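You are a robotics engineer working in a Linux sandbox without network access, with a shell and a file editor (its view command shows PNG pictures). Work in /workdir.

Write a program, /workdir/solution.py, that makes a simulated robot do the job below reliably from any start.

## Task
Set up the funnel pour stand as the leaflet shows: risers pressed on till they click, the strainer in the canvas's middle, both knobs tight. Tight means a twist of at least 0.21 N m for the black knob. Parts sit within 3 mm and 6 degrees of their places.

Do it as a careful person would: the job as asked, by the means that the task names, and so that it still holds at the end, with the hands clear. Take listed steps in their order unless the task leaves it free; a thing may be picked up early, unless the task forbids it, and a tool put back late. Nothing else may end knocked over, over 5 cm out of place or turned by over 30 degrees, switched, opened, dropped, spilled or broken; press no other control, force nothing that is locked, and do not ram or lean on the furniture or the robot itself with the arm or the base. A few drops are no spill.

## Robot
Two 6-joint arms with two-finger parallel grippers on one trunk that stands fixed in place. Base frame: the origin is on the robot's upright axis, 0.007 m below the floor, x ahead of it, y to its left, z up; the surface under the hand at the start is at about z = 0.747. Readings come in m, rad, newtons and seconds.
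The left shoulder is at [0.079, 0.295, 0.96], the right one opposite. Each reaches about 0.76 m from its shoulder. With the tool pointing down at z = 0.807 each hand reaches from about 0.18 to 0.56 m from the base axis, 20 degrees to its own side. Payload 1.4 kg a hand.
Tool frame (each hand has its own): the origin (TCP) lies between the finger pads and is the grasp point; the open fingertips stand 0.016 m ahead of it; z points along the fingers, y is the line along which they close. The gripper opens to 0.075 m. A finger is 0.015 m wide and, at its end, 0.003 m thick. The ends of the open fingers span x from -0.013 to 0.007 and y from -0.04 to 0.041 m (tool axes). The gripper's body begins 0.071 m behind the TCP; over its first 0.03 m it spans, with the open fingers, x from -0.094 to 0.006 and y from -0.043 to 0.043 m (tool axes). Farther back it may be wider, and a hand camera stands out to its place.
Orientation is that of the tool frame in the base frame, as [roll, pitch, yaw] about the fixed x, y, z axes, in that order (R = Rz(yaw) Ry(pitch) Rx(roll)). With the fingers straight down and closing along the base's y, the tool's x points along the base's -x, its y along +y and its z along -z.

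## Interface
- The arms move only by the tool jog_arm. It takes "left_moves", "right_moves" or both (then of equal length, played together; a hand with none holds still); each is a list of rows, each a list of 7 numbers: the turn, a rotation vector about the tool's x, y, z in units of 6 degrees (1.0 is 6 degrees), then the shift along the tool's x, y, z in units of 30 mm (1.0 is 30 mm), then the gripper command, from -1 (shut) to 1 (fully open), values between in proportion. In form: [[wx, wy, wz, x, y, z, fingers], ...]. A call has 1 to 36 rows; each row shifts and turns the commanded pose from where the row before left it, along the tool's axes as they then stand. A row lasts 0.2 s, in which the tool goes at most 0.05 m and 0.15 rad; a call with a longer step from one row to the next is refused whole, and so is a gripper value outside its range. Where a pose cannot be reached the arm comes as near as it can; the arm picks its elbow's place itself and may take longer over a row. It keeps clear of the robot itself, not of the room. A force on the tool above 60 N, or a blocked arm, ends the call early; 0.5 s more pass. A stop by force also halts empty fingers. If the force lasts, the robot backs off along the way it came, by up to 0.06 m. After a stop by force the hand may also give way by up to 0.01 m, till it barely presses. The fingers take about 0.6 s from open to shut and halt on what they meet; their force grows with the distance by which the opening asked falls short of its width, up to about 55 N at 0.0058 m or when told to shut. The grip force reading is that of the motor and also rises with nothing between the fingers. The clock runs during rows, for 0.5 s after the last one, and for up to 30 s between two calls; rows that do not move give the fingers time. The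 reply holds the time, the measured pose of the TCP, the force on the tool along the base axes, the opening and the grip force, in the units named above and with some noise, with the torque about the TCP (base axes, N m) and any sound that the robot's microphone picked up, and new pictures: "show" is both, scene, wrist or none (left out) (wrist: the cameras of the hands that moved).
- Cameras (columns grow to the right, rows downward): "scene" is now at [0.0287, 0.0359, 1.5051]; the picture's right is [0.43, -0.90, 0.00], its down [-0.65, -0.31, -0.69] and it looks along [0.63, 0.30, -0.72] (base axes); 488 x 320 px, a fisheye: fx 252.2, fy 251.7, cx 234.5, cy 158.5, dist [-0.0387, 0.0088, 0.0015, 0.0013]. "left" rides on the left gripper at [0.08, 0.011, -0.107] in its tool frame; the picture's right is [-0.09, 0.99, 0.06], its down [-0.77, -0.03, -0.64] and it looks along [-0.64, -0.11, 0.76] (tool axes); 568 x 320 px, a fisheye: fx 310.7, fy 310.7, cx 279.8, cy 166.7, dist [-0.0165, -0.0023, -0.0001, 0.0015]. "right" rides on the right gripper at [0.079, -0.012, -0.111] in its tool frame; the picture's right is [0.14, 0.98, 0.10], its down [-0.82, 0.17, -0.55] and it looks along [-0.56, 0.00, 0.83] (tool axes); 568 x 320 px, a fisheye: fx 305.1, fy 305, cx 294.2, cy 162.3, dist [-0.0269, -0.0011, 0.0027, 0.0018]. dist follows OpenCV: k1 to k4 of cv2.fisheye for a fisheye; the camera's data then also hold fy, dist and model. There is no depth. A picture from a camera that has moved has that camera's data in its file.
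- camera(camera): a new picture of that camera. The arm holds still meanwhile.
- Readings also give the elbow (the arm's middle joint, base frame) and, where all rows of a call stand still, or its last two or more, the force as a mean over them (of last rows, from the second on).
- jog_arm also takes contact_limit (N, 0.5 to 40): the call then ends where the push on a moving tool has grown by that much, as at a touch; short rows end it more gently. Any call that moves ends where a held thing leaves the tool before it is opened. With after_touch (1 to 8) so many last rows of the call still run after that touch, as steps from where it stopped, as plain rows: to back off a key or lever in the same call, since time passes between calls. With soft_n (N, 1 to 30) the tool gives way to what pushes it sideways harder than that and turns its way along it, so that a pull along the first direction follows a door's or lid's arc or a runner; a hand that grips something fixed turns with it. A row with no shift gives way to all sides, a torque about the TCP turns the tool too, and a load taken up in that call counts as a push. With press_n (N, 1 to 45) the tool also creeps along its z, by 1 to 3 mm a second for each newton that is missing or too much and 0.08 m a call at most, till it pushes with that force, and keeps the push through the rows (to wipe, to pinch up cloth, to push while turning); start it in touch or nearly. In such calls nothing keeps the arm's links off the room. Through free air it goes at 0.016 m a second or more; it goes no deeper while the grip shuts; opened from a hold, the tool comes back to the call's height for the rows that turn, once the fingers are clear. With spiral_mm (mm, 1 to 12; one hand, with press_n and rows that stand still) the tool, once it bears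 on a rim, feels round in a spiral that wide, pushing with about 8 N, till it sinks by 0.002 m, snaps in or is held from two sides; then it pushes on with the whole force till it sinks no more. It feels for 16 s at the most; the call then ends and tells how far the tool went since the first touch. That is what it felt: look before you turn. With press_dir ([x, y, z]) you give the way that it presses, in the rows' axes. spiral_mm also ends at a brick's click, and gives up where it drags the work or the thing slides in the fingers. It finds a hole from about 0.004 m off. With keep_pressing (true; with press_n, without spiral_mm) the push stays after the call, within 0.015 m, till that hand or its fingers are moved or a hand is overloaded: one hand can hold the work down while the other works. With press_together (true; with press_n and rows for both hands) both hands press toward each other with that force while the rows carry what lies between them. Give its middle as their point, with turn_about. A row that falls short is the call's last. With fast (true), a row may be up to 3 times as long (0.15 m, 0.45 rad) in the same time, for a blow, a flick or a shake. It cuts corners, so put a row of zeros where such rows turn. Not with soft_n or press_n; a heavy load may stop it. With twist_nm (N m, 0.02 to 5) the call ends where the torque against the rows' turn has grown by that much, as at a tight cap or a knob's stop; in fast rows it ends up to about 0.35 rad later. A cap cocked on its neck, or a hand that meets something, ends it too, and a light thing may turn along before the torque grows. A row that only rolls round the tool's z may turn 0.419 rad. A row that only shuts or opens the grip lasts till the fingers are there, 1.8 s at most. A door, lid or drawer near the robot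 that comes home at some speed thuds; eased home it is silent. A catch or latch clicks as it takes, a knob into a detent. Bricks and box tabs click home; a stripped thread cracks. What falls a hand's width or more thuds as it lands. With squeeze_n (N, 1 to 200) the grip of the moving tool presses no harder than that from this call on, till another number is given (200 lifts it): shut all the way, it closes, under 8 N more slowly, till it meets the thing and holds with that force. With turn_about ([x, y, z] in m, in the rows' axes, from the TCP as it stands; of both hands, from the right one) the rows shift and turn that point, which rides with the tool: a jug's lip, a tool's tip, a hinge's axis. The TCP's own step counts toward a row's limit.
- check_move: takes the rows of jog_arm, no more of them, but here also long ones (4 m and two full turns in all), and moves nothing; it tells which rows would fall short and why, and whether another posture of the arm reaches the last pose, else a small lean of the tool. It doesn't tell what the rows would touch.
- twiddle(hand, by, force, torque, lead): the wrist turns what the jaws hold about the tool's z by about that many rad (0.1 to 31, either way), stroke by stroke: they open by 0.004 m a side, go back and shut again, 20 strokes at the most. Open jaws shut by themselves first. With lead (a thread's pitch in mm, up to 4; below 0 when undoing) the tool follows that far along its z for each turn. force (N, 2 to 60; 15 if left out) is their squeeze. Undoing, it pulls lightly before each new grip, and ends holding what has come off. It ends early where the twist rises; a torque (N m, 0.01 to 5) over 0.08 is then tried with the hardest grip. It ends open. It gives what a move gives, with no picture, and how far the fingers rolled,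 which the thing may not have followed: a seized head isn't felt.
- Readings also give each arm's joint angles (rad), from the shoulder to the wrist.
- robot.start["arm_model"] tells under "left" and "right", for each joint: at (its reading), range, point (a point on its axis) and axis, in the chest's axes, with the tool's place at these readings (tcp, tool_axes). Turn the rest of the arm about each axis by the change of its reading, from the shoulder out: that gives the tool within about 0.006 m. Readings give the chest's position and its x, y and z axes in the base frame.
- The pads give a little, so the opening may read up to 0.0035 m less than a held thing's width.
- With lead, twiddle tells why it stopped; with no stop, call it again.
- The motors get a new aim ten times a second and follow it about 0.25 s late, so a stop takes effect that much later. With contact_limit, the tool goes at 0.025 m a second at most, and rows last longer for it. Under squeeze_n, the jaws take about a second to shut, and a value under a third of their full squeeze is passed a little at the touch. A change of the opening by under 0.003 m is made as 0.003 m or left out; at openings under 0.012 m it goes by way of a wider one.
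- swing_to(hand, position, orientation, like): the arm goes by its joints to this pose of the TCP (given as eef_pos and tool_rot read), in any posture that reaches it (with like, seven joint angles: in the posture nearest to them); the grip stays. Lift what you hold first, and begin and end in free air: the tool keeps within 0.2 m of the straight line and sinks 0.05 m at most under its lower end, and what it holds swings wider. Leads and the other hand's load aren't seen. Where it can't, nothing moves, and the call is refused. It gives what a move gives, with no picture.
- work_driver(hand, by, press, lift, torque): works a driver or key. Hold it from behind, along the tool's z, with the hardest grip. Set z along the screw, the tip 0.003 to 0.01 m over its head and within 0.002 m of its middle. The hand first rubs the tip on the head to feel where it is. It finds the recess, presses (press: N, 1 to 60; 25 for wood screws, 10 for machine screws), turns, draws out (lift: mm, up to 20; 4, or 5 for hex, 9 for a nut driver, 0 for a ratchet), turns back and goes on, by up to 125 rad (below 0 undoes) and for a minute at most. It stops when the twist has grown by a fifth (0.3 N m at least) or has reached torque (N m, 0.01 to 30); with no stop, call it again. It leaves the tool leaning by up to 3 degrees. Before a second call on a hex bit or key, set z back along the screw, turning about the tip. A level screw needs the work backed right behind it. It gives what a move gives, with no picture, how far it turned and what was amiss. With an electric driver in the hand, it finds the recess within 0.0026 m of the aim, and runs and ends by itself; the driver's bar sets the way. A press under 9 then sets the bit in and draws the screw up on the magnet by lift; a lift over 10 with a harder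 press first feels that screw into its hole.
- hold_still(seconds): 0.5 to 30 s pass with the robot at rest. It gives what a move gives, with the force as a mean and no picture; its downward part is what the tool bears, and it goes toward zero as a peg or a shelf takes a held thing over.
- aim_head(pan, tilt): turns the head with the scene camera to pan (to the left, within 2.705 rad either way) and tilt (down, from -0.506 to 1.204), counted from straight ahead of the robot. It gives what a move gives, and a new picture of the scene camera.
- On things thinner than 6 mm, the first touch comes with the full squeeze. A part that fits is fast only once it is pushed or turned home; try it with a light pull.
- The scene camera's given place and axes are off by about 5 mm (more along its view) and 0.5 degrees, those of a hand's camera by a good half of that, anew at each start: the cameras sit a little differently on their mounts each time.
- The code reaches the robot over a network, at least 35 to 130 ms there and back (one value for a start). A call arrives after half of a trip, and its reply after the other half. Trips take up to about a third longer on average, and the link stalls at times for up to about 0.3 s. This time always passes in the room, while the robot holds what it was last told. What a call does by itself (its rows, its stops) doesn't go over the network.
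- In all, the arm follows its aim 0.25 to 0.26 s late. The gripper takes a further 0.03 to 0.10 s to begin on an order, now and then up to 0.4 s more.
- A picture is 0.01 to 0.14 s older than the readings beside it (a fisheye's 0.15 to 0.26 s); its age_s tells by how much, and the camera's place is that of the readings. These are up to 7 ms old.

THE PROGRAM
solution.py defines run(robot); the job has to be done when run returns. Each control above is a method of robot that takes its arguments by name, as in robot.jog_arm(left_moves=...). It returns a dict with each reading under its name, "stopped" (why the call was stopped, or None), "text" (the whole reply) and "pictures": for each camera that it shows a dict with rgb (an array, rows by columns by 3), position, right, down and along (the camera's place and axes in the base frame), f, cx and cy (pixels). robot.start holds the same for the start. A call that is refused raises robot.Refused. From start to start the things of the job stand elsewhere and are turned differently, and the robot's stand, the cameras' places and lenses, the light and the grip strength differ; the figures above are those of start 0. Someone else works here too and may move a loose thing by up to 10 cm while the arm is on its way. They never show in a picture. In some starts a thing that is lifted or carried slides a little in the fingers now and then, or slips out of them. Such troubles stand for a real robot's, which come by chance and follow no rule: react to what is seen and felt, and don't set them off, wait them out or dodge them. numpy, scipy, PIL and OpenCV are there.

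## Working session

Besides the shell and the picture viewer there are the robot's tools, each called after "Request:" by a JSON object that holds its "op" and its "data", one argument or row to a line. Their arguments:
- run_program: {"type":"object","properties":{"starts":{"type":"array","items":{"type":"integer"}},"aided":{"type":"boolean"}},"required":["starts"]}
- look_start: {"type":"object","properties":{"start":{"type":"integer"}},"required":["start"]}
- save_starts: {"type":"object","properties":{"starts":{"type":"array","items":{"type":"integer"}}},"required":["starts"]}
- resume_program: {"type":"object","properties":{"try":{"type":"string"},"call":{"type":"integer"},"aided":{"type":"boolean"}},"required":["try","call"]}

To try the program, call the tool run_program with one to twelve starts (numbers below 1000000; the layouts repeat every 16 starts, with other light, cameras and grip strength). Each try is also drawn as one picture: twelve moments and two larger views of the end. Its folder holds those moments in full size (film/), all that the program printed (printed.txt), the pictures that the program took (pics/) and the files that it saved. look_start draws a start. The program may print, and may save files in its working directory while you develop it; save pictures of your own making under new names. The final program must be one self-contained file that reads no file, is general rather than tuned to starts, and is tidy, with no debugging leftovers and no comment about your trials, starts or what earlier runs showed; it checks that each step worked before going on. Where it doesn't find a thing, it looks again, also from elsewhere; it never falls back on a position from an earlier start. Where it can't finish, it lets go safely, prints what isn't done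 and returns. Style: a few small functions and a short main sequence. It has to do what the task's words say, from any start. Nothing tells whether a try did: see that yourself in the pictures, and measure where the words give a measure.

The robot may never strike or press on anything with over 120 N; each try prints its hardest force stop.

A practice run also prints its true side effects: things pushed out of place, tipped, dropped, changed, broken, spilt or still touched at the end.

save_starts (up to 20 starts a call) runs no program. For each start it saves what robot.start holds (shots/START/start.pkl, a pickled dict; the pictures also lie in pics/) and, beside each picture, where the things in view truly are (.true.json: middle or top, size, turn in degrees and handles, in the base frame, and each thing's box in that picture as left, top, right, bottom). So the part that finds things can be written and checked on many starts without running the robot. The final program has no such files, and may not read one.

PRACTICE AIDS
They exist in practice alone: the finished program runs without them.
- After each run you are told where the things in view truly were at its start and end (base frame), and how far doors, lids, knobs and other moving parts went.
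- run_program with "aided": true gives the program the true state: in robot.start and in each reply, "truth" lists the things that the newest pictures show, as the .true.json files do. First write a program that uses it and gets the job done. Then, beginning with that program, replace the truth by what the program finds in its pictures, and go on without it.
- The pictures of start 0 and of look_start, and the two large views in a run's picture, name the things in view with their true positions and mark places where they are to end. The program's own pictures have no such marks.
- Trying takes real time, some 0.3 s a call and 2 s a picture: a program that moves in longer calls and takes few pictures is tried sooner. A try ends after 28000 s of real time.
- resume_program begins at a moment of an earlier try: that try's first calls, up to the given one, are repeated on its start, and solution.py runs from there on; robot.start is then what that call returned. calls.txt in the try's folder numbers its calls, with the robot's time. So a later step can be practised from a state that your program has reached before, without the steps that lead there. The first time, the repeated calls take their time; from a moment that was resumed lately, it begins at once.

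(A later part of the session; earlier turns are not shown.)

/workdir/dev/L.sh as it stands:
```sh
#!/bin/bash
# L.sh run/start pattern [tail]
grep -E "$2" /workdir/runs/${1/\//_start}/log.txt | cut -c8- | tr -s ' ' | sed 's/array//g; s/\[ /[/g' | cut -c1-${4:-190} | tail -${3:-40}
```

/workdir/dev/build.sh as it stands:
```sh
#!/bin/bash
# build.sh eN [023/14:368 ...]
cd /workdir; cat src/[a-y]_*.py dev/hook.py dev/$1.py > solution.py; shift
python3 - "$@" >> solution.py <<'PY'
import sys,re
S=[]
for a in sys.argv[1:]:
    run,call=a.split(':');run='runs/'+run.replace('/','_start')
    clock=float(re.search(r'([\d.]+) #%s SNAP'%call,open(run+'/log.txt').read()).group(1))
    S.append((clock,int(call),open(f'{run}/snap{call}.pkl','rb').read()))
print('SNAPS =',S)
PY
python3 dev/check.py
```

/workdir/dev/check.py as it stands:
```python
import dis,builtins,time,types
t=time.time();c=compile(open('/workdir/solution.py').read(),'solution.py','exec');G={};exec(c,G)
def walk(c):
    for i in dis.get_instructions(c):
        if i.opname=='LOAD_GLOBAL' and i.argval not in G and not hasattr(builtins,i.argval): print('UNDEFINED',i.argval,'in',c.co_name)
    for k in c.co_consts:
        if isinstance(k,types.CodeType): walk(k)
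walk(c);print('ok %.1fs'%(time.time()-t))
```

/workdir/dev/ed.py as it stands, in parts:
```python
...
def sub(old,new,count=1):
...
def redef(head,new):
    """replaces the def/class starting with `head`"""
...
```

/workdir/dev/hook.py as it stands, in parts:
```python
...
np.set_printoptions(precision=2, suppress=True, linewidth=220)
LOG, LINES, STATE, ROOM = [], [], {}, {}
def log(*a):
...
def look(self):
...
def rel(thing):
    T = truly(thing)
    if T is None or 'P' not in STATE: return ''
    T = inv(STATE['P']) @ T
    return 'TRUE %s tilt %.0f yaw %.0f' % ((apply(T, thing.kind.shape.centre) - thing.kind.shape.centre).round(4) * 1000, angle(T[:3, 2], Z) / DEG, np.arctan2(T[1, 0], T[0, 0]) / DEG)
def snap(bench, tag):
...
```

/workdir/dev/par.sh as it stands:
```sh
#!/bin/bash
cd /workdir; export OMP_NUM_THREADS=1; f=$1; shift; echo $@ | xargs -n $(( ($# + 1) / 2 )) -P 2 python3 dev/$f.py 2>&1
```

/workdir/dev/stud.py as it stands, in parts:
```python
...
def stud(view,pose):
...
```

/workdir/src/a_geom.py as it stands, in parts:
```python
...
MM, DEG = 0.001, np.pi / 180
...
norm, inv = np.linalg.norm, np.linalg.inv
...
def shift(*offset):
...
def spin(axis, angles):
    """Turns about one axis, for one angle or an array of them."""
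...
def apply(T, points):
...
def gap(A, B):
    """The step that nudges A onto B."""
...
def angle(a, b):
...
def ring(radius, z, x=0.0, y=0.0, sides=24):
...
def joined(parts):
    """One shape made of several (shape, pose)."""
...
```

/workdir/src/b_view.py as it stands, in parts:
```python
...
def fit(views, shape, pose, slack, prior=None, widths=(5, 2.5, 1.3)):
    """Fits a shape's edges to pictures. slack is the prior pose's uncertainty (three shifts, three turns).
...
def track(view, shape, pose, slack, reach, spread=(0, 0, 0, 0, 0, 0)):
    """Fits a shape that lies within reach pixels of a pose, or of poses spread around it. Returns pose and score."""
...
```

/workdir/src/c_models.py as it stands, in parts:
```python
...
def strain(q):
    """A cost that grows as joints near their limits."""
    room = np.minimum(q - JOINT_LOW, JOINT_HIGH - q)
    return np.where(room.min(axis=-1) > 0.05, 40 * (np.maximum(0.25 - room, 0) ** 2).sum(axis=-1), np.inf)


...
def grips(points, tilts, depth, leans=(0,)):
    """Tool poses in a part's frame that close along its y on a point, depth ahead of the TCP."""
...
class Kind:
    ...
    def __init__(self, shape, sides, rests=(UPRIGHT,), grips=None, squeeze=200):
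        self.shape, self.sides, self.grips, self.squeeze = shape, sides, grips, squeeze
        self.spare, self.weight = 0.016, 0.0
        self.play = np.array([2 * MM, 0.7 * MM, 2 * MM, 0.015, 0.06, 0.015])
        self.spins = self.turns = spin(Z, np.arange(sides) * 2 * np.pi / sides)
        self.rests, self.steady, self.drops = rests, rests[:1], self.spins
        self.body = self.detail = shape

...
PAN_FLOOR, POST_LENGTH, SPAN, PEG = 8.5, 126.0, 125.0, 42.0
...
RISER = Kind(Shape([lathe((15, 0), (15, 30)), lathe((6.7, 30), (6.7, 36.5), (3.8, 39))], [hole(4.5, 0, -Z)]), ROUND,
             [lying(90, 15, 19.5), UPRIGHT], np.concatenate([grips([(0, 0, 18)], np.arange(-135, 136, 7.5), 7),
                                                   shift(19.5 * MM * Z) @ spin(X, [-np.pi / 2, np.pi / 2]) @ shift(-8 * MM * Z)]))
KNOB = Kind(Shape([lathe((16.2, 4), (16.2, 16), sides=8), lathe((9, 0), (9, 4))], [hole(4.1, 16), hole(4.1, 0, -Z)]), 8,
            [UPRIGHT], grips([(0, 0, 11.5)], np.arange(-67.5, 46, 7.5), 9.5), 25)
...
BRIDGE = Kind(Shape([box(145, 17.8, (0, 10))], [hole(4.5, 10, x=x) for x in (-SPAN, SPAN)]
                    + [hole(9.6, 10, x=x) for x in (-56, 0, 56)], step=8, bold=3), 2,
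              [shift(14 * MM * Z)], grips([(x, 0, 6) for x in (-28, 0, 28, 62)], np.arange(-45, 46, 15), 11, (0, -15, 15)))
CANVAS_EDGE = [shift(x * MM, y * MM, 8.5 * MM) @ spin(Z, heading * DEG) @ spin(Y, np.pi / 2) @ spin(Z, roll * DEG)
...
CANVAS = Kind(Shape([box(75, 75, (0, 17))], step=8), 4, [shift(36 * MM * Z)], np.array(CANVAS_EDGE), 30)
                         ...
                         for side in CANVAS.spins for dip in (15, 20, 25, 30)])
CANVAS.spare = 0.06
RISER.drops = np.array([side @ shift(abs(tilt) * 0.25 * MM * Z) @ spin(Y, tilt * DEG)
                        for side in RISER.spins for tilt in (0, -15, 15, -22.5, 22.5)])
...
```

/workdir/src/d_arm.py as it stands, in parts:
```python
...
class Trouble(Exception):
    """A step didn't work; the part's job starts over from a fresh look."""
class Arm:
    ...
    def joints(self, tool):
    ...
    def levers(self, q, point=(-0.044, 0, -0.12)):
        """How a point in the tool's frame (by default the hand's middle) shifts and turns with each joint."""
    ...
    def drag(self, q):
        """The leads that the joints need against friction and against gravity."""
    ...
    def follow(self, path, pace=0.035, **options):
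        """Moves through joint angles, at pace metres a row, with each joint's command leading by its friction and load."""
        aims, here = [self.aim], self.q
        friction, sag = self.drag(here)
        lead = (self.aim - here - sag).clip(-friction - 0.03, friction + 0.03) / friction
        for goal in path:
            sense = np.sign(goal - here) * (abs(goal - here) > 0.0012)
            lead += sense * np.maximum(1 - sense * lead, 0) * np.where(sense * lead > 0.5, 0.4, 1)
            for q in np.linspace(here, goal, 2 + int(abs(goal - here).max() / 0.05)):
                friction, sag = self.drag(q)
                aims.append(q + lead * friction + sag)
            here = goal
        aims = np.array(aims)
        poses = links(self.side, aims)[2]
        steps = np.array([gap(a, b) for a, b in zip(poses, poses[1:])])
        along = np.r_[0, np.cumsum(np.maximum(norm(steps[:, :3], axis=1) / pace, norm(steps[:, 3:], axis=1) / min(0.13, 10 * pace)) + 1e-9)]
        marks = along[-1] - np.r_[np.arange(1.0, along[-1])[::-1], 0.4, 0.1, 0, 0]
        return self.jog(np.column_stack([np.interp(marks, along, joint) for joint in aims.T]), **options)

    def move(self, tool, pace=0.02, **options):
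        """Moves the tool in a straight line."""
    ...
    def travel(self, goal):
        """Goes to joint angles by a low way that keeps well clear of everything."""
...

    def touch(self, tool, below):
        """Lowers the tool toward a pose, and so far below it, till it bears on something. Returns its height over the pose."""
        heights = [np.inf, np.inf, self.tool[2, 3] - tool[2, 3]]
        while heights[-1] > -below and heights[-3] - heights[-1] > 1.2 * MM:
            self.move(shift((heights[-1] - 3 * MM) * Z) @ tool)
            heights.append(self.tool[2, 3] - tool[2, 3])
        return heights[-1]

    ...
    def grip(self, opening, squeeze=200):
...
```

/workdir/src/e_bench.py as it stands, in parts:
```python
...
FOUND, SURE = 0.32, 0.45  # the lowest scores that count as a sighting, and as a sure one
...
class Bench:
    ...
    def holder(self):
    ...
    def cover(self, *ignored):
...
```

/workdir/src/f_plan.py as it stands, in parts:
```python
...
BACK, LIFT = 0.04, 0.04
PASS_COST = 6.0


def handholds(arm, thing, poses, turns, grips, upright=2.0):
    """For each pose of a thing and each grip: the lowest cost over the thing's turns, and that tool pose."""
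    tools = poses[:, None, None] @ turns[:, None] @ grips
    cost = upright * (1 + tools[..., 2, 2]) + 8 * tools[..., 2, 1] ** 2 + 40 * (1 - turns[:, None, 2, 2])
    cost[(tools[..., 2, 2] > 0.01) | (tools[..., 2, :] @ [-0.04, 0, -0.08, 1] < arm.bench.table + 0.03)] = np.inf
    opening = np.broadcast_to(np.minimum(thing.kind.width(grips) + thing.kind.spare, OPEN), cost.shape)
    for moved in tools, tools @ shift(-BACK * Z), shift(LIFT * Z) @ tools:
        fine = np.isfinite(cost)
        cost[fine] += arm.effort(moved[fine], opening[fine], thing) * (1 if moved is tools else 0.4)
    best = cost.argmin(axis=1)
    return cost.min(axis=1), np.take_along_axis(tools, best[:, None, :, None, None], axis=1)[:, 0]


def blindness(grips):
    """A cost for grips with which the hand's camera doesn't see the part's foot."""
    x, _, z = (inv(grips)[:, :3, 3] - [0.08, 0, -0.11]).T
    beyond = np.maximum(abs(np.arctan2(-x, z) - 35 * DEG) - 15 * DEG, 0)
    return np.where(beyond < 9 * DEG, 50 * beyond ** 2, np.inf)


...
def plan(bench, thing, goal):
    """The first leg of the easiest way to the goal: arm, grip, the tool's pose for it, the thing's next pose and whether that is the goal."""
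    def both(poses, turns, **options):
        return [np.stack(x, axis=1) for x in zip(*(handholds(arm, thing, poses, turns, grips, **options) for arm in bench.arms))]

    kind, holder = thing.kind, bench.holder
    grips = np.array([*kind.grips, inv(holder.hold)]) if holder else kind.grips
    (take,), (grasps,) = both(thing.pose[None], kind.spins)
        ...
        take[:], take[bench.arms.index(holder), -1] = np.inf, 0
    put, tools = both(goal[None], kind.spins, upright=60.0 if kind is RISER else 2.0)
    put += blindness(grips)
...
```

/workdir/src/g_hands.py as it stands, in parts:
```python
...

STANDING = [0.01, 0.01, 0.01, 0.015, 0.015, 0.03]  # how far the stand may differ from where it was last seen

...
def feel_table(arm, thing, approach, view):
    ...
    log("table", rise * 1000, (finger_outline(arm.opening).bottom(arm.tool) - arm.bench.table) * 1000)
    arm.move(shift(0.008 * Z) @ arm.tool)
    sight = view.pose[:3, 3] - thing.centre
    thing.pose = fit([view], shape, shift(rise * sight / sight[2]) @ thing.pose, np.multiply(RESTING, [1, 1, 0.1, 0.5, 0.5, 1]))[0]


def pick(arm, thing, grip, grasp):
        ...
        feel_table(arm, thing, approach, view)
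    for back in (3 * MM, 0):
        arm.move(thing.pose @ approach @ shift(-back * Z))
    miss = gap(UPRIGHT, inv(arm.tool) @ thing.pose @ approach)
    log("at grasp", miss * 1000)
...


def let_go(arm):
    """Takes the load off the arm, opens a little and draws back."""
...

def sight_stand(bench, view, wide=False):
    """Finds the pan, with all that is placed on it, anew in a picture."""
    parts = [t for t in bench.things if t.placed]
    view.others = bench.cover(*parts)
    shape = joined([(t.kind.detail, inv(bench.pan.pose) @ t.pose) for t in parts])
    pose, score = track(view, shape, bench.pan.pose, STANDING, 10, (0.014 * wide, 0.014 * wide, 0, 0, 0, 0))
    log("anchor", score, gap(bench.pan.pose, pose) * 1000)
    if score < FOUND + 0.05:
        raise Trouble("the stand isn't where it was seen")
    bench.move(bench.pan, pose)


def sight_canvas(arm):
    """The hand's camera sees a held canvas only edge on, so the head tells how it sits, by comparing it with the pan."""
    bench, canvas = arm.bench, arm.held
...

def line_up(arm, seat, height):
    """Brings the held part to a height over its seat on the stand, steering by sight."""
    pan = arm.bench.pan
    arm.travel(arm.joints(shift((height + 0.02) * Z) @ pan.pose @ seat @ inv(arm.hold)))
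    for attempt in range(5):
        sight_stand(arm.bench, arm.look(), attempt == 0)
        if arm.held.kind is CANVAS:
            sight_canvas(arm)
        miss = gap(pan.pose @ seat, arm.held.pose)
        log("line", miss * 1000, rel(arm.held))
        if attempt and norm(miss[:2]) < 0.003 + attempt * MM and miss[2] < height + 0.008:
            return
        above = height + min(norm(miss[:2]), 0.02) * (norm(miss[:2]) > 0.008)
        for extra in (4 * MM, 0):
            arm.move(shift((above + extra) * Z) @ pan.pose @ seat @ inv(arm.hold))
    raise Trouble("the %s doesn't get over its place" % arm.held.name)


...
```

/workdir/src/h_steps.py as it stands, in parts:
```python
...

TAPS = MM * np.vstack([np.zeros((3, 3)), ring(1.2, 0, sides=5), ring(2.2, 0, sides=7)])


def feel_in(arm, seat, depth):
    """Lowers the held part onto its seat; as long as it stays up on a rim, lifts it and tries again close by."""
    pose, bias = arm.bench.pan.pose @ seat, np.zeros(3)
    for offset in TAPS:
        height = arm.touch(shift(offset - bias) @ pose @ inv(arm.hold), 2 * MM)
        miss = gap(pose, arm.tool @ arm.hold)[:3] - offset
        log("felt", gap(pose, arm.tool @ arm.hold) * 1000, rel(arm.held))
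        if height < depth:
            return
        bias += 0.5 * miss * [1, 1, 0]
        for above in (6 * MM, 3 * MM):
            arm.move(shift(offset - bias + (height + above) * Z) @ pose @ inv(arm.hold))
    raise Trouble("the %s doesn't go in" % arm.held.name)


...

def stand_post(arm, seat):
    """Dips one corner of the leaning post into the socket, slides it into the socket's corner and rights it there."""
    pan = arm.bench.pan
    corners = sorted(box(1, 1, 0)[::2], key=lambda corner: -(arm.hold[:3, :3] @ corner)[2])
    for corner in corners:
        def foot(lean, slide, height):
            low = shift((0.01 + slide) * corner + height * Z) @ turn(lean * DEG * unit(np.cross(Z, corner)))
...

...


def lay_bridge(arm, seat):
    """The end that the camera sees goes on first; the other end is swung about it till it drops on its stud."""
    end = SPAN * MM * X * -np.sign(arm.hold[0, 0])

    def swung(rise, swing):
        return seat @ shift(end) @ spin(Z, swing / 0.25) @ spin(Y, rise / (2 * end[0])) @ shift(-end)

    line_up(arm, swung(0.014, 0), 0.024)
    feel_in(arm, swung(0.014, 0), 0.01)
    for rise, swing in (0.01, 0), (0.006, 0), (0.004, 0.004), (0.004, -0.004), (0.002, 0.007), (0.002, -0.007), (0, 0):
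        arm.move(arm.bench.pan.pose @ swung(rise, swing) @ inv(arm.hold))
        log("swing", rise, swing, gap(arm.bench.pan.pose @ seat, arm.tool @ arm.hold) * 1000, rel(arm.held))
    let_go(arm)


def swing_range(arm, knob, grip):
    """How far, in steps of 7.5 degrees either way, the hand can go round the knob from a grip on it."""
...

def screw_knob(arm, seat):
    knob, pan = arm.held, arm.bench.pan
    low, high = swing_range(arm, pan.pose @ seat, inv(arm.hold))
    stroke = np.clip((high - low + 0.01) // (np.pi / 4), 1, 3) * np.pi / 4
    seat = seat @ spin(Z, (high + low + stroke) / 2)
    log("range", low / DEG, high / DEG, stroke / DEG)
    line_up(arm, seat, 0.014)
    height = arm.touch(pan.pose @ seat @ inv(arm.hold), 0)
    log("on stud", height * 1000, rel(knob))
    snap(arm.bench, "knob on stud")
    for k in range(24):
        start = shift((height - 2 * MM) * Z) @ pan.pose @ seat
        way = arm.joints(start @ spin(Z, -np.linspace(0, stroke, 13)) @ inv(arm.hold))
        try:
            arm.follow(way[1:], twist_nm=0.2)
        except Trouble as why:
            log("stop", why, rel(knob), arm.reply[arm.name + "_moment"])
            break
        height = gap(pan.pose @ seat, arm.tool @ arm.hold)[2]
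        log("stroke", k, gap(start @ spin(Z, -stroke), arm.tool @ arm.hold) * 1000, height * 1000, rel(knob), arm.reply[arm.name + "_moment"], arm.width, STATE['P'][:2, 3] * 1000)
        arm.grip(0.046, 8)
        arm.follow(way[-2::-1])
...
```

View /tmp/m.png

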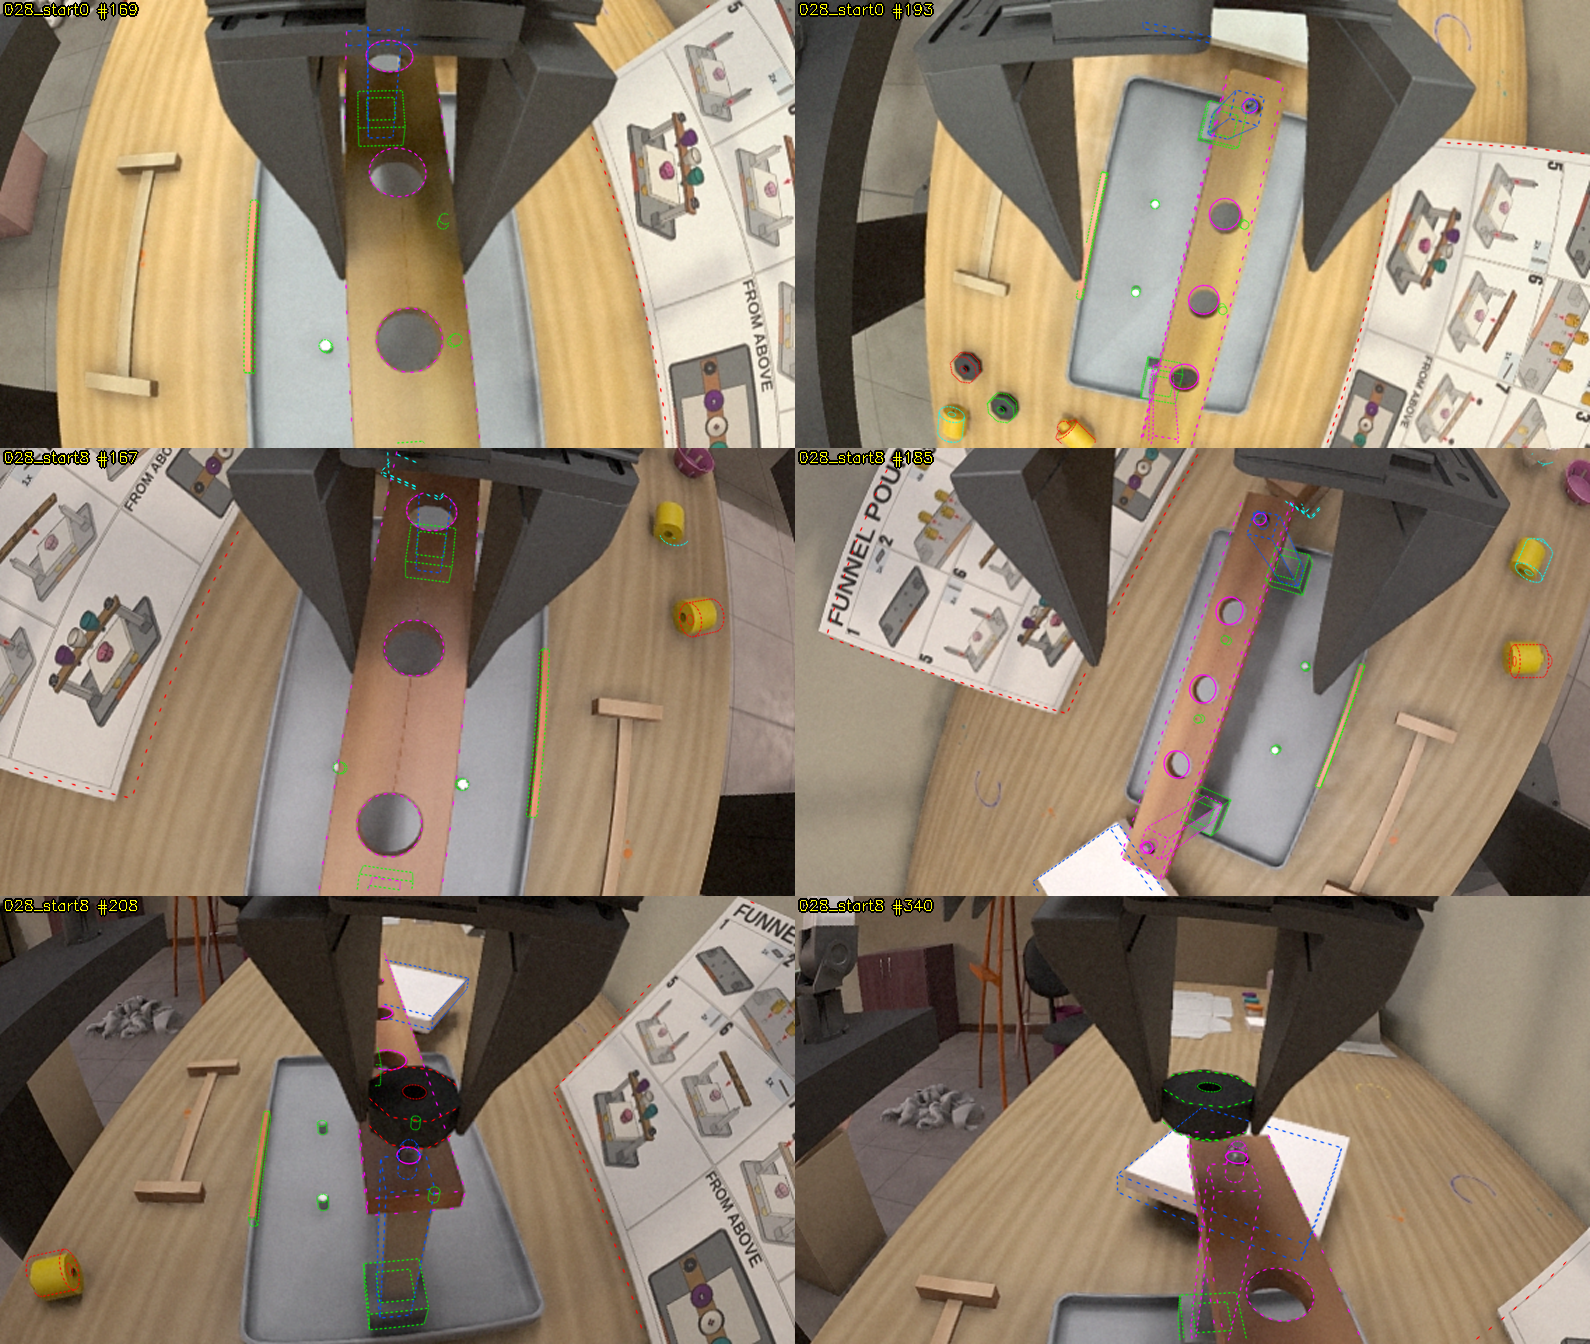

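```bash
cd /workdir && python3 - <<'E'
exec(open('/workdir/dev/ed.py').read())
sub("RAISE = ","NEAR = np.array([0.8 * MM, 0.8 * MM, 2.2 * MM, 0.025, 0.025, 0.012])  # how far off the tool counts as there\nRAISE = ")
sub('''        lead = (self.aim - here - sag).clip(-friction - 0.03, friction + 0.03) / friction
''','''        lead = (self.aim - here - sag).clip(-friction - 0.035, friction + 0.035) / friction
''')
sub('''np.where(sense * lead > 0.5, 0.4, 1)
''','''np.where(sense * lead > 0.5, 0.4, 1)
            lead[2] *= 1 if sense[2] else 0.5
''')
redef('    def touch(','''
    def trim(self, tool, near=NEAR):
        """A small move. The big joints go in jerks, so the wrist stands in for them where it can. Tells whether the tool was there already."""
        point = apply(self.hold, self.held.kind.foot) if self.held else 0.01 * Z
        miss, slope = gap(self.tool @ shift(point), tool @ shift(point)) / near, self.levers(self.q, point) / near
        if abs(miss).max() < 1:
            return True
        for used in (0, 0, 0), (0, 1, 0), (1, 0, 0), (1, 1, 0):
            weighted = slope * np.r_[used, 1, 1, 1][:, None] * [3, 3, 1, 1, 1, 1]
            step = np.linalg.lstsq(weighted.T, miss * [3, 3, 1, 1, 1, 1], rcond=1e-4)[0]
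            if abs(miss - step @ slope).max() < 0.9 and abs(step).max() < 0.08:
                self.follow([self.q + step], 0.02)
                break
        else:
            used = (1, 1, 1)
            self.move(tool)
        log("    trim", used, miss * near * 1000, gap(self.tool @ shift(point), tool @ shift(point))[:3] * 1000, (self.aim - self.q - self.drag(self.q)[1]) / self.drag(self.q)[0])
        return False

    def settle(self, tool, near=NEAR):
        return any(self.trim(tool, near) for _ in range(9))

    def touch(self, tool, below):
        """Lowers the tool toward a pose, and so far below it, till it bears on something. Returns its height over the pose."""
        for _ in range(40):
            height = self.tool[2, 3] - tool[2, 3]
            friction, sag = self.drag(self.q)
            if height < -below or (self.aim - self.q - sag - 1.7 * friction)[1] > 0.01:
                break
            self.trim(shift((height - 4 * MM) * Z) @ tool, NEAR * [1, 1, 0.5, 2, 2, 2])
        return height
''')
sub("        self.spare, self.weight = 0.016, 0.0\n","        self.spare, self.weight, self.foot = 0.016, 0.0, np.zeros(3)\n")
sub("grips([(x, 0, 6) for x in (-28, 0, 28, 62)], np.arange(-45, 46, 15), 11, (0, -15, 15)))","grips([(-66, 0, 6)], np.arange(-45, 46, 7.5), 11, (0, -10, 10)))")
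sub("CANVAS.spare = 0.06\n","CANVAS.spare, BRIDGE.foot = 0.06, -SPAN * MM * X\n")
sub("40 * (np.maximum(0.25 - room, 0) ** 2).sum(axis=-1), np.inf)","np.maximum([0.25, 0.25, 0.7, 0.25, 0.25, 0.25] - room, 0) ** 2 @ [40, 40, 14, 40, 40, 40], np.inf)")
redef('def blindness(','''
def blindness(kind, grips):
    """A cost for grips with which the hand's camera doesn't see the part's foot."""
    x, _, z = (apply(inv(grips), kind.foot[None])[:, 0] - [0.08, 0, -0.11]).T
    beyond = np.maximum(abs(np.arctan2(-x, z) - 35 * DEG) - 15 * DEG, 0)
    return np.where(beyond < 12 * DEG, 50 * beyond ** 2, np.inf)
''')
sub("blindness(grips)\n","blindness(kind, grips)\n")
sub("def handholds(arm, thing, poses, turns, grips, upright=2.0):","def handholds(arm, thing, poses, turns, grips, upright=2.0, swing=0.0):")
sub('''    for moved in tools, tools @ shift(-BACK * Z), shift(LIFT * Z) @ tools:
''','''    swung = [poses[:, None, None] @ (turns @ spin(Z, -part * swing))[:, None] @ grips for part in (0.5, 1.1) if swing]
    for moved in tools, tools @ shift(-BACK * Z), shift(LIFT * Z) @ tools, *swung:
''')
sub("upright=60.0 if kind is RISER else 2.0)","upright=60.0 if kind is RISER else 2.0, swing=STROKE * (kind is KNOB))")
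sub("PASS_COST = 6.0\n","PASS_COST = 6.0\nSTROKE = np.pi / 2  # by which a hand goes round a knob\n")
sub('''    arm.move(shift(0.008 * Z) @ arm.tool)
''','')
sub('''    for back in (3 * MM, 0):
        arm.move(thing.pose @ approach @ shift(-back * Z))
''','''    arm.settle(thing.pose @ approach)
''')
redef('def sight_stand(','''
def sight_stand(bench, view, wide=False):
    """Finds the pan, with all that is placed on it, anew in a picture."""
    parts, last = [t for t in bench.things if t.placed], bench.pan.pose
    view.others = bench.cover(*parts)
    shape = joined([(t.kind.detail, inv(last) @ t.pose) for t in parts])
    level = shift(*last[:2, 3], bench.table) @ spin(Z, np.arctan2(last[1, 0], last[0, 0]))
    pose, score = max(track(view, shape, level, STANDING, 10, (0.014 * wide, 0.014 * wide, 0, 0, 0, 0)),
                      fit([view], shape, last, STANDING, level)[:2], key=lambda found: found[1])
    log("anchor", score, gap(level, pose) * 1000)
    if score < FOUND + 0.05:
        raise Trouble("the stand isn't where it was seen")
    bench.move(bench.pan, pose)
''')
sub("STANDING = [0.01, 0.01, 0.01, 0.015, 0.015, 0.03]","STANDING = [0.01, 0.01, 0.004, 0.008, 0.008, 0.03]")
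redef('def line_up(','''
def line_up(arm, seat, height):
    """Brings the held part to a height over its seat on the stand, steering by sight."""
    pan, foot = arm.bench.pan, shift(arm.held.kind.foot)
    arm.travel(arm.joints(shift((height + 0.015) * Z) @ pan.pose @ seat @ inv(arm.hold)))
    for attempt in range(5):
        sight_stand(arm.bench, arm.look(), attempt == 0)
        if arm.held.kind is CANVAS:
            sight_canvas(arm)
        miss = gap(pan.pose @ shift(height * Z) @ seat @ foot, arm.held.pose @ foot)
        log("line", miss * 1000, rel(arm.held))
        if attempt and norm(miss[:2]) < 0.002 + attempt * MM and miss[2] < 0.008:
            return
        arm.settle(pan.pose @ shift(height * Z) @ seat @ inv(arm.hold), NEAR * [1.5, 1.5, 2, 0.7, 0.7, 1])
    raise Trouble("the %s doesn't get over its place" % arm.held.name)
''')
sub("TAPS = MM * np.vstack([np.zeros((3, 3)), ring(1.2, 0, sides=5), ring(2.2, 0, sides=7)])","TAPS = MM * np.vstack([np.zeros(3), ring(1.7, 0, sides=6), ring(3.4, 0, sides=10)])")
redef('def feel_in(','''
def feel_in(arm, seat, depth):
    """Lowers the held part onto its seat; as long as it stays up on a rim, lifts it and tries again close by."""
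    tool = arm.bench.pan.pose @ seat @ inv(arm.hold)
    height = arm.tool[2, 3] - tool[2, 3] - 6 * MM
    for offset in TAPS:
        arm.settle(shift(offset + (height + 6 * MM) * Z) @ tool, NEAR * [1, 1, 1.6, 1.5, 1.5, 1])
        height = arm.touch(shift(offset) @ tool, 2 * MM)
        log("felt", offset * 1000, gap(tool, arm.tool) * 1000, rel(arm.held))
        if height < depth:
            return
    raise Trouble("the %s doesn't go in" % arm.held.name)
''')
redef('def stand_post(','''
def stand_post(arm, seat):
    line_up(arm, seat, 0.034)
    feel_in(arm, seat, 0.01)
    let_go(arm)
''')
redef('def lay_bridge(','''
def lay_bridge(arm, seat):
    """The end that the camera sees goes on first; the other end is swung about it till it drops on its stud."""
    def swung(rise, swing):
        return seat @ shift(BRIDGE.foot) @ spin(Z, swing / (2 * SPAN)) @ spin(Y, -rise / (2 * SPAN)) @ shift(-BRIDGE.foot)

    line_up(arm, swung(20, 0), 0.024)
    feel_in(arm, swung(20, 0), 0.007)
    for swing in (0, 12, -12, 0):
        arm.move(arm.bench.pan.pose @ swung(0, swing) @ inv(arm.hold), 0.003)
        log("swing", swing, gap(arm.bench.pan.pose @ seat, arm.tool @ arm.hold) * 1000, rel(arm.held))
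    let_go(arm)
''')
redef('def swing_range(','')
redef('def screw_knob(','''
def screw_knob(arm, seat):
    knob, pan = arm.held, arm.bench.pan
    line_up(arm, seat, 0.013)
    height = arm.touch(pan.pose @ seat @ inv(arm.hold), 4 * MM)
    log("on stud", height * 1000, rel(knob))
    snap(arm.bench, "knob on stud")
    arm.grip(0, 8)
    for k in range(24):
        start = shift(height * Z) @ pan.pose @ seat
        way = arm.joints(start @ spin(Z, -np.linspace(0, STROKE, 13)) @ inv(arm.hold))
        arm.follow(way[1:])
        log("stroke", k, gap(start @ spin(Z, -STROKE), arm.tool @ arm.hold) * 1000, rel(knob), arm.reply[arm.name + "_moment"], arm.width, STATE['P'][:2, 3] * 1000)
        arm.grip(0.046, 8)
        arm.follow(way[-2::-1])
        arm.settle(start @ inv(arm.hold), NEAR * [2, 2, 1, 2, 2, 3])
        arm.grip(0, 8)
        if arm.width < 0.025:
            raise Trouble("lost")
    let_go(arm)
''')
sub('''    return 'TRUE %s tilt %.0f yaw %.0f' % ((apply(T, thing.kind.shape.centre) - thing.kind.shape.centre).round(4) * 1000, angle(T[:3, 2], Z) / DEG, np.arctan2(T[1, 0], T[0, 0]) / DEG)''',
'''    b = STATE['bench']; c = thing.kind.shape.centre; B = inv(b.pan.pose) @ (b.holder.tool @ b.holder.hold if b.holder and b.holder.held is thing else thing.pose)
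    return 'TRUE %s tilt %.0f yaw %.0f ERR %s' % ((apply(T, c) - c).round(4) * 1000, angle(T[:3, 2], Z) / DEG, np.arctan2(T[1, 0], T[0, 0]) / DEG, (apply(B, c) - apply(T, c)).round(4) * 1000)''')
E
sed -i 's/^LOG, LINES, STATE, ROOM/np.set_printoptions(precision=1)\nLOG, LINES, STATE, ROOM/' dev/hook.py; dev/build.sh e15; for n in knob bridge; do ONLY=$n dev/par.sh sim1 $(seq 0 15) | sort -n | tr '\n' ';'; echo; done
```

```text
ok 0.8s
0: L1/30 L0/15 0s;1: R0/8 R2/45 0s;2: R9L3/45 FAIL[ 0.33 -0.18] 0s;3: L3/45 R7L0/0 0s;4: R8L2/45 R1/30 0s;5: R1/15 L5/8 0s;6: L2/30 R7L0/0 0s;7: R2/38 FAIL[ 0.76 -0.43] 0s;8: R1/23 R11L3/45 0s;9: R4/45 R10L1/23 0s;10: R12R6/53 FAIL[ 0.78 -0.25] 0s;11: R0/15 L0/8 0s;12: R1/30 FAIL[ 0.31 -0.37] 0s;13: L1/23 R1/0 0s;14: R7L1/23 R0/15 0s;15: R0/23 R6L0/8 0s;
0: L2/30 0s;1: R1/38 0s;2: L5/46 0s;3: R1/30 0s;4: L2/39 0s;5: R1/38 0s;6: L3/37 0s;7: L1/45 0s;8: R1/39 0s;9: L1/30 0s;10: L1/38 0s;11: R1/38 0s;12: R1/31 0s;13: R1/38 0s;14: R1/38 0s;15: R1/38 0s;
```

Request:
{"op": "run_program", "data": {
  "starts": [0,8,12],
  "aided": true
}}

```text
start 0: the program ran to its end; ended at 459 s after 262 calls; force stops 0; side effects: rig post1 is still touched; picture: runs/031_start0/film.png
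truly, at the start (base frame, m): drip pan middle [0.502, 0.194, 0.764], turned -89.0 degrees; primed canvas middle [0.49, 0.463, 0.792], turned 92.0 degrees; pink strainer middle [0.385, -0.297, 0.759], turned 6.0 degrees; square post middle [0.297, 0.467, 0.757], turned 98.0 degrees; square post middle [0.368, 0.439, 0.757], turned 109.0 degrees; oak bridge middle [0.304, 0.207, 0.766], turned 100.0 degrees; purple funnel middle [0.641, -0.045, 0.78], turned 94.0 degrees; white funnel middle [0.32, -0.197, 0.78], turned -167.0 degrees; teal funnel middle [0.494, -0.073, 0.761], turned 157.0 degrees; yellow riser middle [0.426, -0.023, 0.762], turned 141.0 degrees; yellow riser middle [0.395, -0.203, 0.762], turned 76.0 degrees; yellow riser middle [0.287, -0.062, 0.762], turned -94.0 degrees; yellow riser middle [0.487, -0.209, 0.762], turned -49.0 degrees; black knob middle [0.3, 0.02, 0.755], turned -145.0 degrees; black knob middle [0.346, -0.016, 0.755], turned 168.0 degrees; wooden trestle middle [0.304, 0.207, 0.754], turned -90.0 degrees
truly, at the end (base frame, m): drip pan middle [0.502, 0.194, 0.764], turned -89.0 degrees; primed canvas middle [0.49, 0.463, 0.792], turned 92.0 degrees; pink strainer middle [0.385, -0.297, 0.759], turned 6.0 degrees; square post middle [0.504, 0.069, 0.825], turned -89.0 degrees; square post middle [0.504, 0.326, 0.875], turned 91.0 degrees; oak bridge middle [0.304, 0.207, 0.766], turned 100.0 degrees; purple funnel middle [0.641, -0.045, 0.78], turned 94.0 degrees; white funnel middle [0.32, -0.197, 0.78], turned -167.0 degrees; teal funnel middle [0.494, -0.073, 0.761], turned 157.0 degrees; yellow riser middle [0.426, -0.023, 0.762], turned 141.0 degrees; yellow riser middle [0.395, -0.203, 0.762], turned 76.0 degrees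; yellow riser middle [0.287, -0.062, 0.762], turned -94.0 degrees; yellow riser middle [0.487, -0.209, 0.762], turned -49.0 degrees; black knob middle [0.3, 0.02, 0.755], turned -145.0 degrees; black knob middle [0.346, -0.016, 0.755], turned 168.0 degrees; wooden trestle middle [0.304, 0.207, 0.754], turned -90.0 degrees
<run_path>.Trouble: the stand isn't where it was seen

start 8: the program ran to its end; ended at 534 s after 278 calls; force stops 0; side effects: none; picture: runs/031_start8/film.png
truly, at the start (base frame, m): drip pan middle [0.538, -0.104, 0.761], turned -88.0 degrees; primed canvas middle [0.577, 0.169, 0.789], turned 61.0 degrees; pink strainer middle [0.262, -0.434, 0.757], turned -8.0 degrees; square post middle [0.345, 0.198, 0.754], turned 72.0 degrees; square post middle [0.454, 0.172, 0.754], turned 44.0 degrees; oak bridge middle [0.36, -0.025, 0.763], turned 90.0 degrees; purple funnel middle [0.635, -0.41, 0.777], turned -163.0 degrees; white funnel middle [0.329, -0.442, 0.777], turned -25.0 degrees; teal funnel middle [0.433, -0.563, 0.777], turned 68.0 degrees; yellow riser middle [0.463, -0.305, 0.759], turned -171.0 degrees; yellow riser middle [0.317, -0.326, 0.759], turned -103.0 degrees; yellow riser middle [0.297, -0.228, 0.759], turned -160.0 degrees; yellow riser middle [0.38, -0.499, 0.759], turned -92.0 degrees; black knob middle [0.267, -0.532, 0.752], turned -85.0 degrees; black knob middle [0.615, -0.476, 0.752], turned -141.0 degrees; wooden trestle middle [0.367, -0.044, 0.751], turned -88.0 degrees
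truly, at the end (base frame, m): drip pan middle [0.538, -0.104, 0.761], turned -88.0 degrees; primed canvas middle [0.577, 0.169, 0.789], turned 61.0 degrees; pink strainer middle [0.262, -0.434, 0.757], turned -8.0 degrees; square post middle [0.541, -0.229, 0.823], turned 92.0 degrees; square post middle [0.534, 0.021, 0.823], turned -88.0 degrees; oak bridge middle [0.542, -0.105, 0.891], turned 90.0 degrees; purple funnel middle [0.635, -0.41, 0.777], turned -163.0 degrees; white funnel middle [0.329, -0.442, 0.777], turned -25.0 degrees; teal funnel middle [0.517, -0.544, 0.759], turned 90.0 degrees; yellow riser middle [0.463, -0.305, 0.759], turned -171.0 degrees; yellow riser middle [0.317, -0.326, 0.759], turned -103.0 degrees; yellow riser middle [0.297, -0.228, 0.759], turned -160.0 degrees; yellow riser middle [0.38, -0.499, 0.759], turned -92.0 degrees; black knob middle [0.587, -0.167, 0.76], turned -93.0 degrees; black knob middle [0.615, -0.476, 0.752], turned -141.0 degrees; funnel stand middle [0.541, -0.402, 0.762], turned -111.0 degrees
truly, parts that move: white box right lid wing turns from 90 (shut) to 0 (open) degrees: 0 at the start, 0 to 0 on the way, 0 at the end
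<run_path>.Trouble: lost

start 12: the program ran to its end; ended at 177 s after 53 calls; force stops 0; side effects: none; picture: runs/031_start12/film.png
truly, at the start (base frame, m): drip pan middle [0.555, -0.07, 0.765], turned -90.0 degrees; primed canvas middle [0.568, 0.187, 0.793], turned 110.0 degrees; pink strainer middle [0.723, -0.341, 0.76], turned -39.0 degrees; square post middle [0.401, 0.225, 0.758], turned 85.0 degrees; square post middle [0.463, 0.251, 0.758], turned 97.0 degrees; oak bridge middle [0.389, -0.007, 0.767], turned -98.0 degrees; purple funnel middle [0.498, -0.511, 0.781], turned 8.0 degrees; white funnel middle [0.307, -0.472, 0.781], turned 80.0 degrees; teal funnel middle [0.308, -0.154, 0.781], turned 167.0 degrees; yellow riser middle [0.311, -0.222, 0.763], turned -10.0 degrees; yellow riser middle [0.378, -0.285, 0.763], turned -85.0 degrees; yellow riser middle [0.474, -0.365, 0.763], turned -48.0 degrees; yellow riser middle [0.64, -0.519, 0.763], turned -57.0 degrees; black knob middle [0.466, -0.281, 0.756], turned -63.0 degrees; black knob middle [0.311, -0.371, 0.756], turned 144.0 degrees; wooden trestle middle [0.407, -0.005, 0.755], turned -86.0 degrees
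truly, at the end (base frame, m): drip pan middle [0.555, -0.07, 0.765], turned -90.0 degrees; primed canvas middle [0.568, 0.187, 0.793], turned 110.0 degrees; pink strainer middle [0.723, -0.341, 0.76], turned -39.0 degrees; square post middle [0.401, 0.225, 0.758], turned 85.0 degrees; square post middle [0.463, 0.251, 0.758], turned 97.0 degrees; oak bridge middle [0.389, -0.007, 0.767], turned -98.0 degrees; purple funnel middle [0.498, -0.511, 0.781], turned 8.0 degrees; white funnel middle [0.307, -0.472, 0.781], turned 80.0 degrees; teal funnel middle [0.308, -0.154, 0.781], turned 167.0 degrees; yellow riser middle [0.311, -0.222, 0.763], turned -10.0 degrees; yellow riser middle [0.378, -0.285, 0.763], turned -85.0 degrees; yellow riser middle [0.474, -0.365, 0.763], turned -48.0 degrees; yellow riser middle [0.64, -0.519, 0.763], turned -57.0 degrees; black knob middle [0.466, -0.281, 0.756], turned -63.0 degrees; black knob middle [0.311, -0.371, 0.756], turned 144.0 degrees; wooden trestle middle [0.407, -0.005, 0.755], turned -86.0 degrees
<run_path>.Trouble: no hand can bring the post to its place
```

```bash
cd /workdir && for s in 0 8 12; do echo == $s; dev/L.sh 031/$s "table|grasp|felt|check|swing|stud|stroke|heard|stop|Trouble" 200 150 | head -42; done
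```

```text
== 0
#66 table 3.515 -0.089
#75 at grasp [-0.3 -0.6 0.1 6.7 -16.1 -3.5]
#94 felt [0. 0. 0.] [0.5 0.4 26.4 -8.8 4.3 -0.7] TRUE [128.1 1.8 33. ] tilt 1 yaw 179 ERR [-3.3 -1.3 2. ]
#109 felt [1.5 0.8 0. ] [1.5 -0. 27.3 -7.9 -25.1 -4.8] TRUE [128.1 3.8 33. ] tilt 1 yaw 179 ERR [-2.9 -1.8 2.9]
#124 felt [0. 1.7 0. ] [-0.1 0.5 27.3 2.1 -21.2 -7.1] TRUE [127.1 1.8 33. ] tilt 1 yaw 179 ERR [-2.6 -1.5 2.8]
#133 felt [-1.5 0.8 0. ] [-0.8 1.6 25.4 -13.2 -3.3 -7. ] TRUE [126. 0.8 32. ] tilt 0 yaw 179 ERR [-2.4 -1.6 2. ]
#141 felt [-1.5 -0.8 0. ] [1.3 1. 26.8 -34.4 1.5 -4.4] TRUE [127.1 2.8 33. ] tilt 2 yaw 180 ERR [-2.3 -1.6 2.6]
#151 felt [-0. -1.7 0. ] [1.5 0.8 27.4 -37.2 -12.9 -7.3] TRUE [128.1 2.8 34. ] tilt 1 yaw 179 ERR [-3. -1.1 2.2]
#160 felt [1.5 -0.9 0. ] [2. 0.8 27. -28.5 -12.7 -4.7] TRUE [127.1 3.8 33. ] tilt 1 yaw 180 ERR [-2.2 -1.6 2.8]
#172 felt [3.2 1.1 0. ] [2.4 0.7 27.1 -13. -26. -3.9] TRUE [127.1 4.8 33. ] tilt 1 yaw 180 ERR [-2.4 -1.8 2.7]
#183 felt [2. 2.8 0. ] [2.7 0.9 27.4 7.6 -11.8 4. ] TRUE [126.1 4.8 34. ] tilt 1 yaw 180 ERR [-2.2 -1.8 1.9]
#191 felt [0. 3.4 0. ] [0.2 1.2 27.6 9.2 -14.7 -3.2] TRUE [126.1 1.8 33. ] tilt 1 yaw 180 ERR [-2.5 -1.2 3.1]
#208 felt [-2. 2.8 0. ] [-1.9 -0.3 1.6 20.6 -1.1 -4. ] TRUE [127. -0.2 8. ] tilt 2 yaw 180 ERR [-2.2 -1.7 1.9]
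#213 check post 0.231 [-0.1 0.4 -0. ] 0.579 [-2.4 1.1 -0.8 -2.7 -1.4 -5. ] TRUE [125. -0.2 7. ] tilt 0 yaw 180 ERR [-0.7 -2. 1.6]
#225 table 8.266 0.010
#227 at grasp [-0.2 -0.5 -1.2 17.2 -5.2 4.2]
#255 table 0.247 0.610
#257 at grasp [-0.2 -0.7 -0.8 -3.1 -2.4 1.6]
#262 line 1359, in run / line 1406, in main / line 1272, in stand_post / line 1182, in line_up / line 1159, in sight_stand <run_path>.Trouble: the sta
== 8
#70 table -0.440 7.447
#71 at grasp [-1.3 -0.2 -1.5 2.8 -7.7 -4.2]
#90 felt [0. 0. 0.] [2.1 -1.2 25.9 25.6 16. 1.1] TRUE [125.1 0.6 32. ] tilt 2 yaw 0 ERR [1.1 1.4 2.6]
#107 felt [1.5 0.8 0. ] [4.4 -0.7 26.2 33.8 26. 9.4] TRUE [125.2 2.6 32. ] tilt 3 yaw 0 ERR [0.7 1.7 2.9]
#122 felt [0. 1.7 0. ] [1. -1.2 1.8 24.1 7.4 -0.3] TRUE [125.1 0.6 8. ] tilt 1 yaw 0 ERR [1.1 0.3 2.5]
#127 check post 0.438 [-0.4 -0.3 -0. ] 0.573 [-1.8 -0.6 -0.2 1.7 1.1 6.2] TRUE [125. -1.4 8. ] tilt 0 yaw 1 ERR [-0.3 -1.8 0.6]
#141 table -0.405 -2.205
#143 at grasp [-0. -0.4 0. 2.7 2. -4. ]
#159 felt [0. 0. 0.] [-0.7 -0.4 20.5 -5.6 0.8 2.8] TRUE [-124. 1.3 32. ] tilt 0 yaw 179 ERR [-0.3 -2.1 -2.9]
#170 felt [1.5 0.8 0. ] [-0.3 0.1 20.3 -6.2 3.7 6.3] TRUE [-124. 2.3 32. ] tilt 0 yaw 180 ERR [-0.8 -2.8 -3.1]
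#183 felt [0. 1.7 0. ] [-0.7 -0.3 -2.1 9.6 7.9 -1.6] TRUE [-125. 1.4 9. ] tilt 1 yaw 179 ERR [-0.1 -2.4 -2.7]
#188 check post 0.538 [-0.4 0.4 -0.2] 0.588 [-0.8 1.7 -0.5 5. -0.3 12.4] TRUE [-126.1 0.4 8. ] tilt 0 yaw 180 ERR [2. 0.5 1.3]
#206 at grasp [-1. 0.3 -0.9 0.1 16.8 -4.9]
#229 felt [0. 0. 0.] [0.3 -0.5 -2. -4.3 5.2 -2. ] TRUE [2.1 1.9 143. ] tilt 4 yaw 179 ERR [-0.7 -1.5 -0.9]
#230 swing 0 [5.3 4. 6.5 50.5 0.4 -4.5] TRUE [-2.8 6.1 142. ] tilt 4 yaw 179 ERR [-0.8 -0.7 -1.1]
#231 swing 12 [1.9 4.3 10.2 22.7 -23.6 31.4] TRUE [-2.9 3.1 146. ] tilt 3 yaw -179 ERR [-1.2 -1.1 -1.4]
#232 swing -12 [4.3 6. 6.9 24.7 -5.6 -32.3] TRUE [-5.8 5.2 144. ] tilt 3 yaw 178 ERR [0. -0.6 -2.7]
#233 swing 0 [6. 2.2 9.4 0.1 -30.6 -3.5] TRUE [-1.8 7.1 146. ] tilt 3 yaw 179 ERR [-0.3 -1.1 -2.1]
#238 check bridge 0.216 [0.3 -0.1 0.1] 0.574 [5.6 0.1 2.1 16.3 -34.5 -43.9] TRUE [1.1 3. 142. ] tilt 4 yaw 178 ERR [-2.9 -3.3 -8.6]
#251 table 3.387 -0.372
#256 at grasp [-0.5 0.4 -1.5 1.8 -2.3 -0.3]
#271 on stud 3.362 TRUE [128.1 0.5 150. ] tilt 1 yaw 22 ERR [-3.7 2.5 -2.2]
#271 SNAP knob on stud
#273 stroke 0 [3.5 -1.5 3.1 2.7 -14. -1.8] TRUE [123.1 0.7 152. ] tilt 1 yaw -68 ERR [3.6 2.6 -1.1] [0.07, -0.06, 0.07] 0.029 [538. -104.]
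#275 > jog_arm heard: thud
#278 line 1359, in run / line 1406, in main / line 1309, in screw_knob <run_path>.Trouble: lost
== 12
#53 line 1359, in run / line 1405, in main / line 1213, in bring / line 1077, in plan <run_path>.Trouble: no hand can bring the post to its place
```

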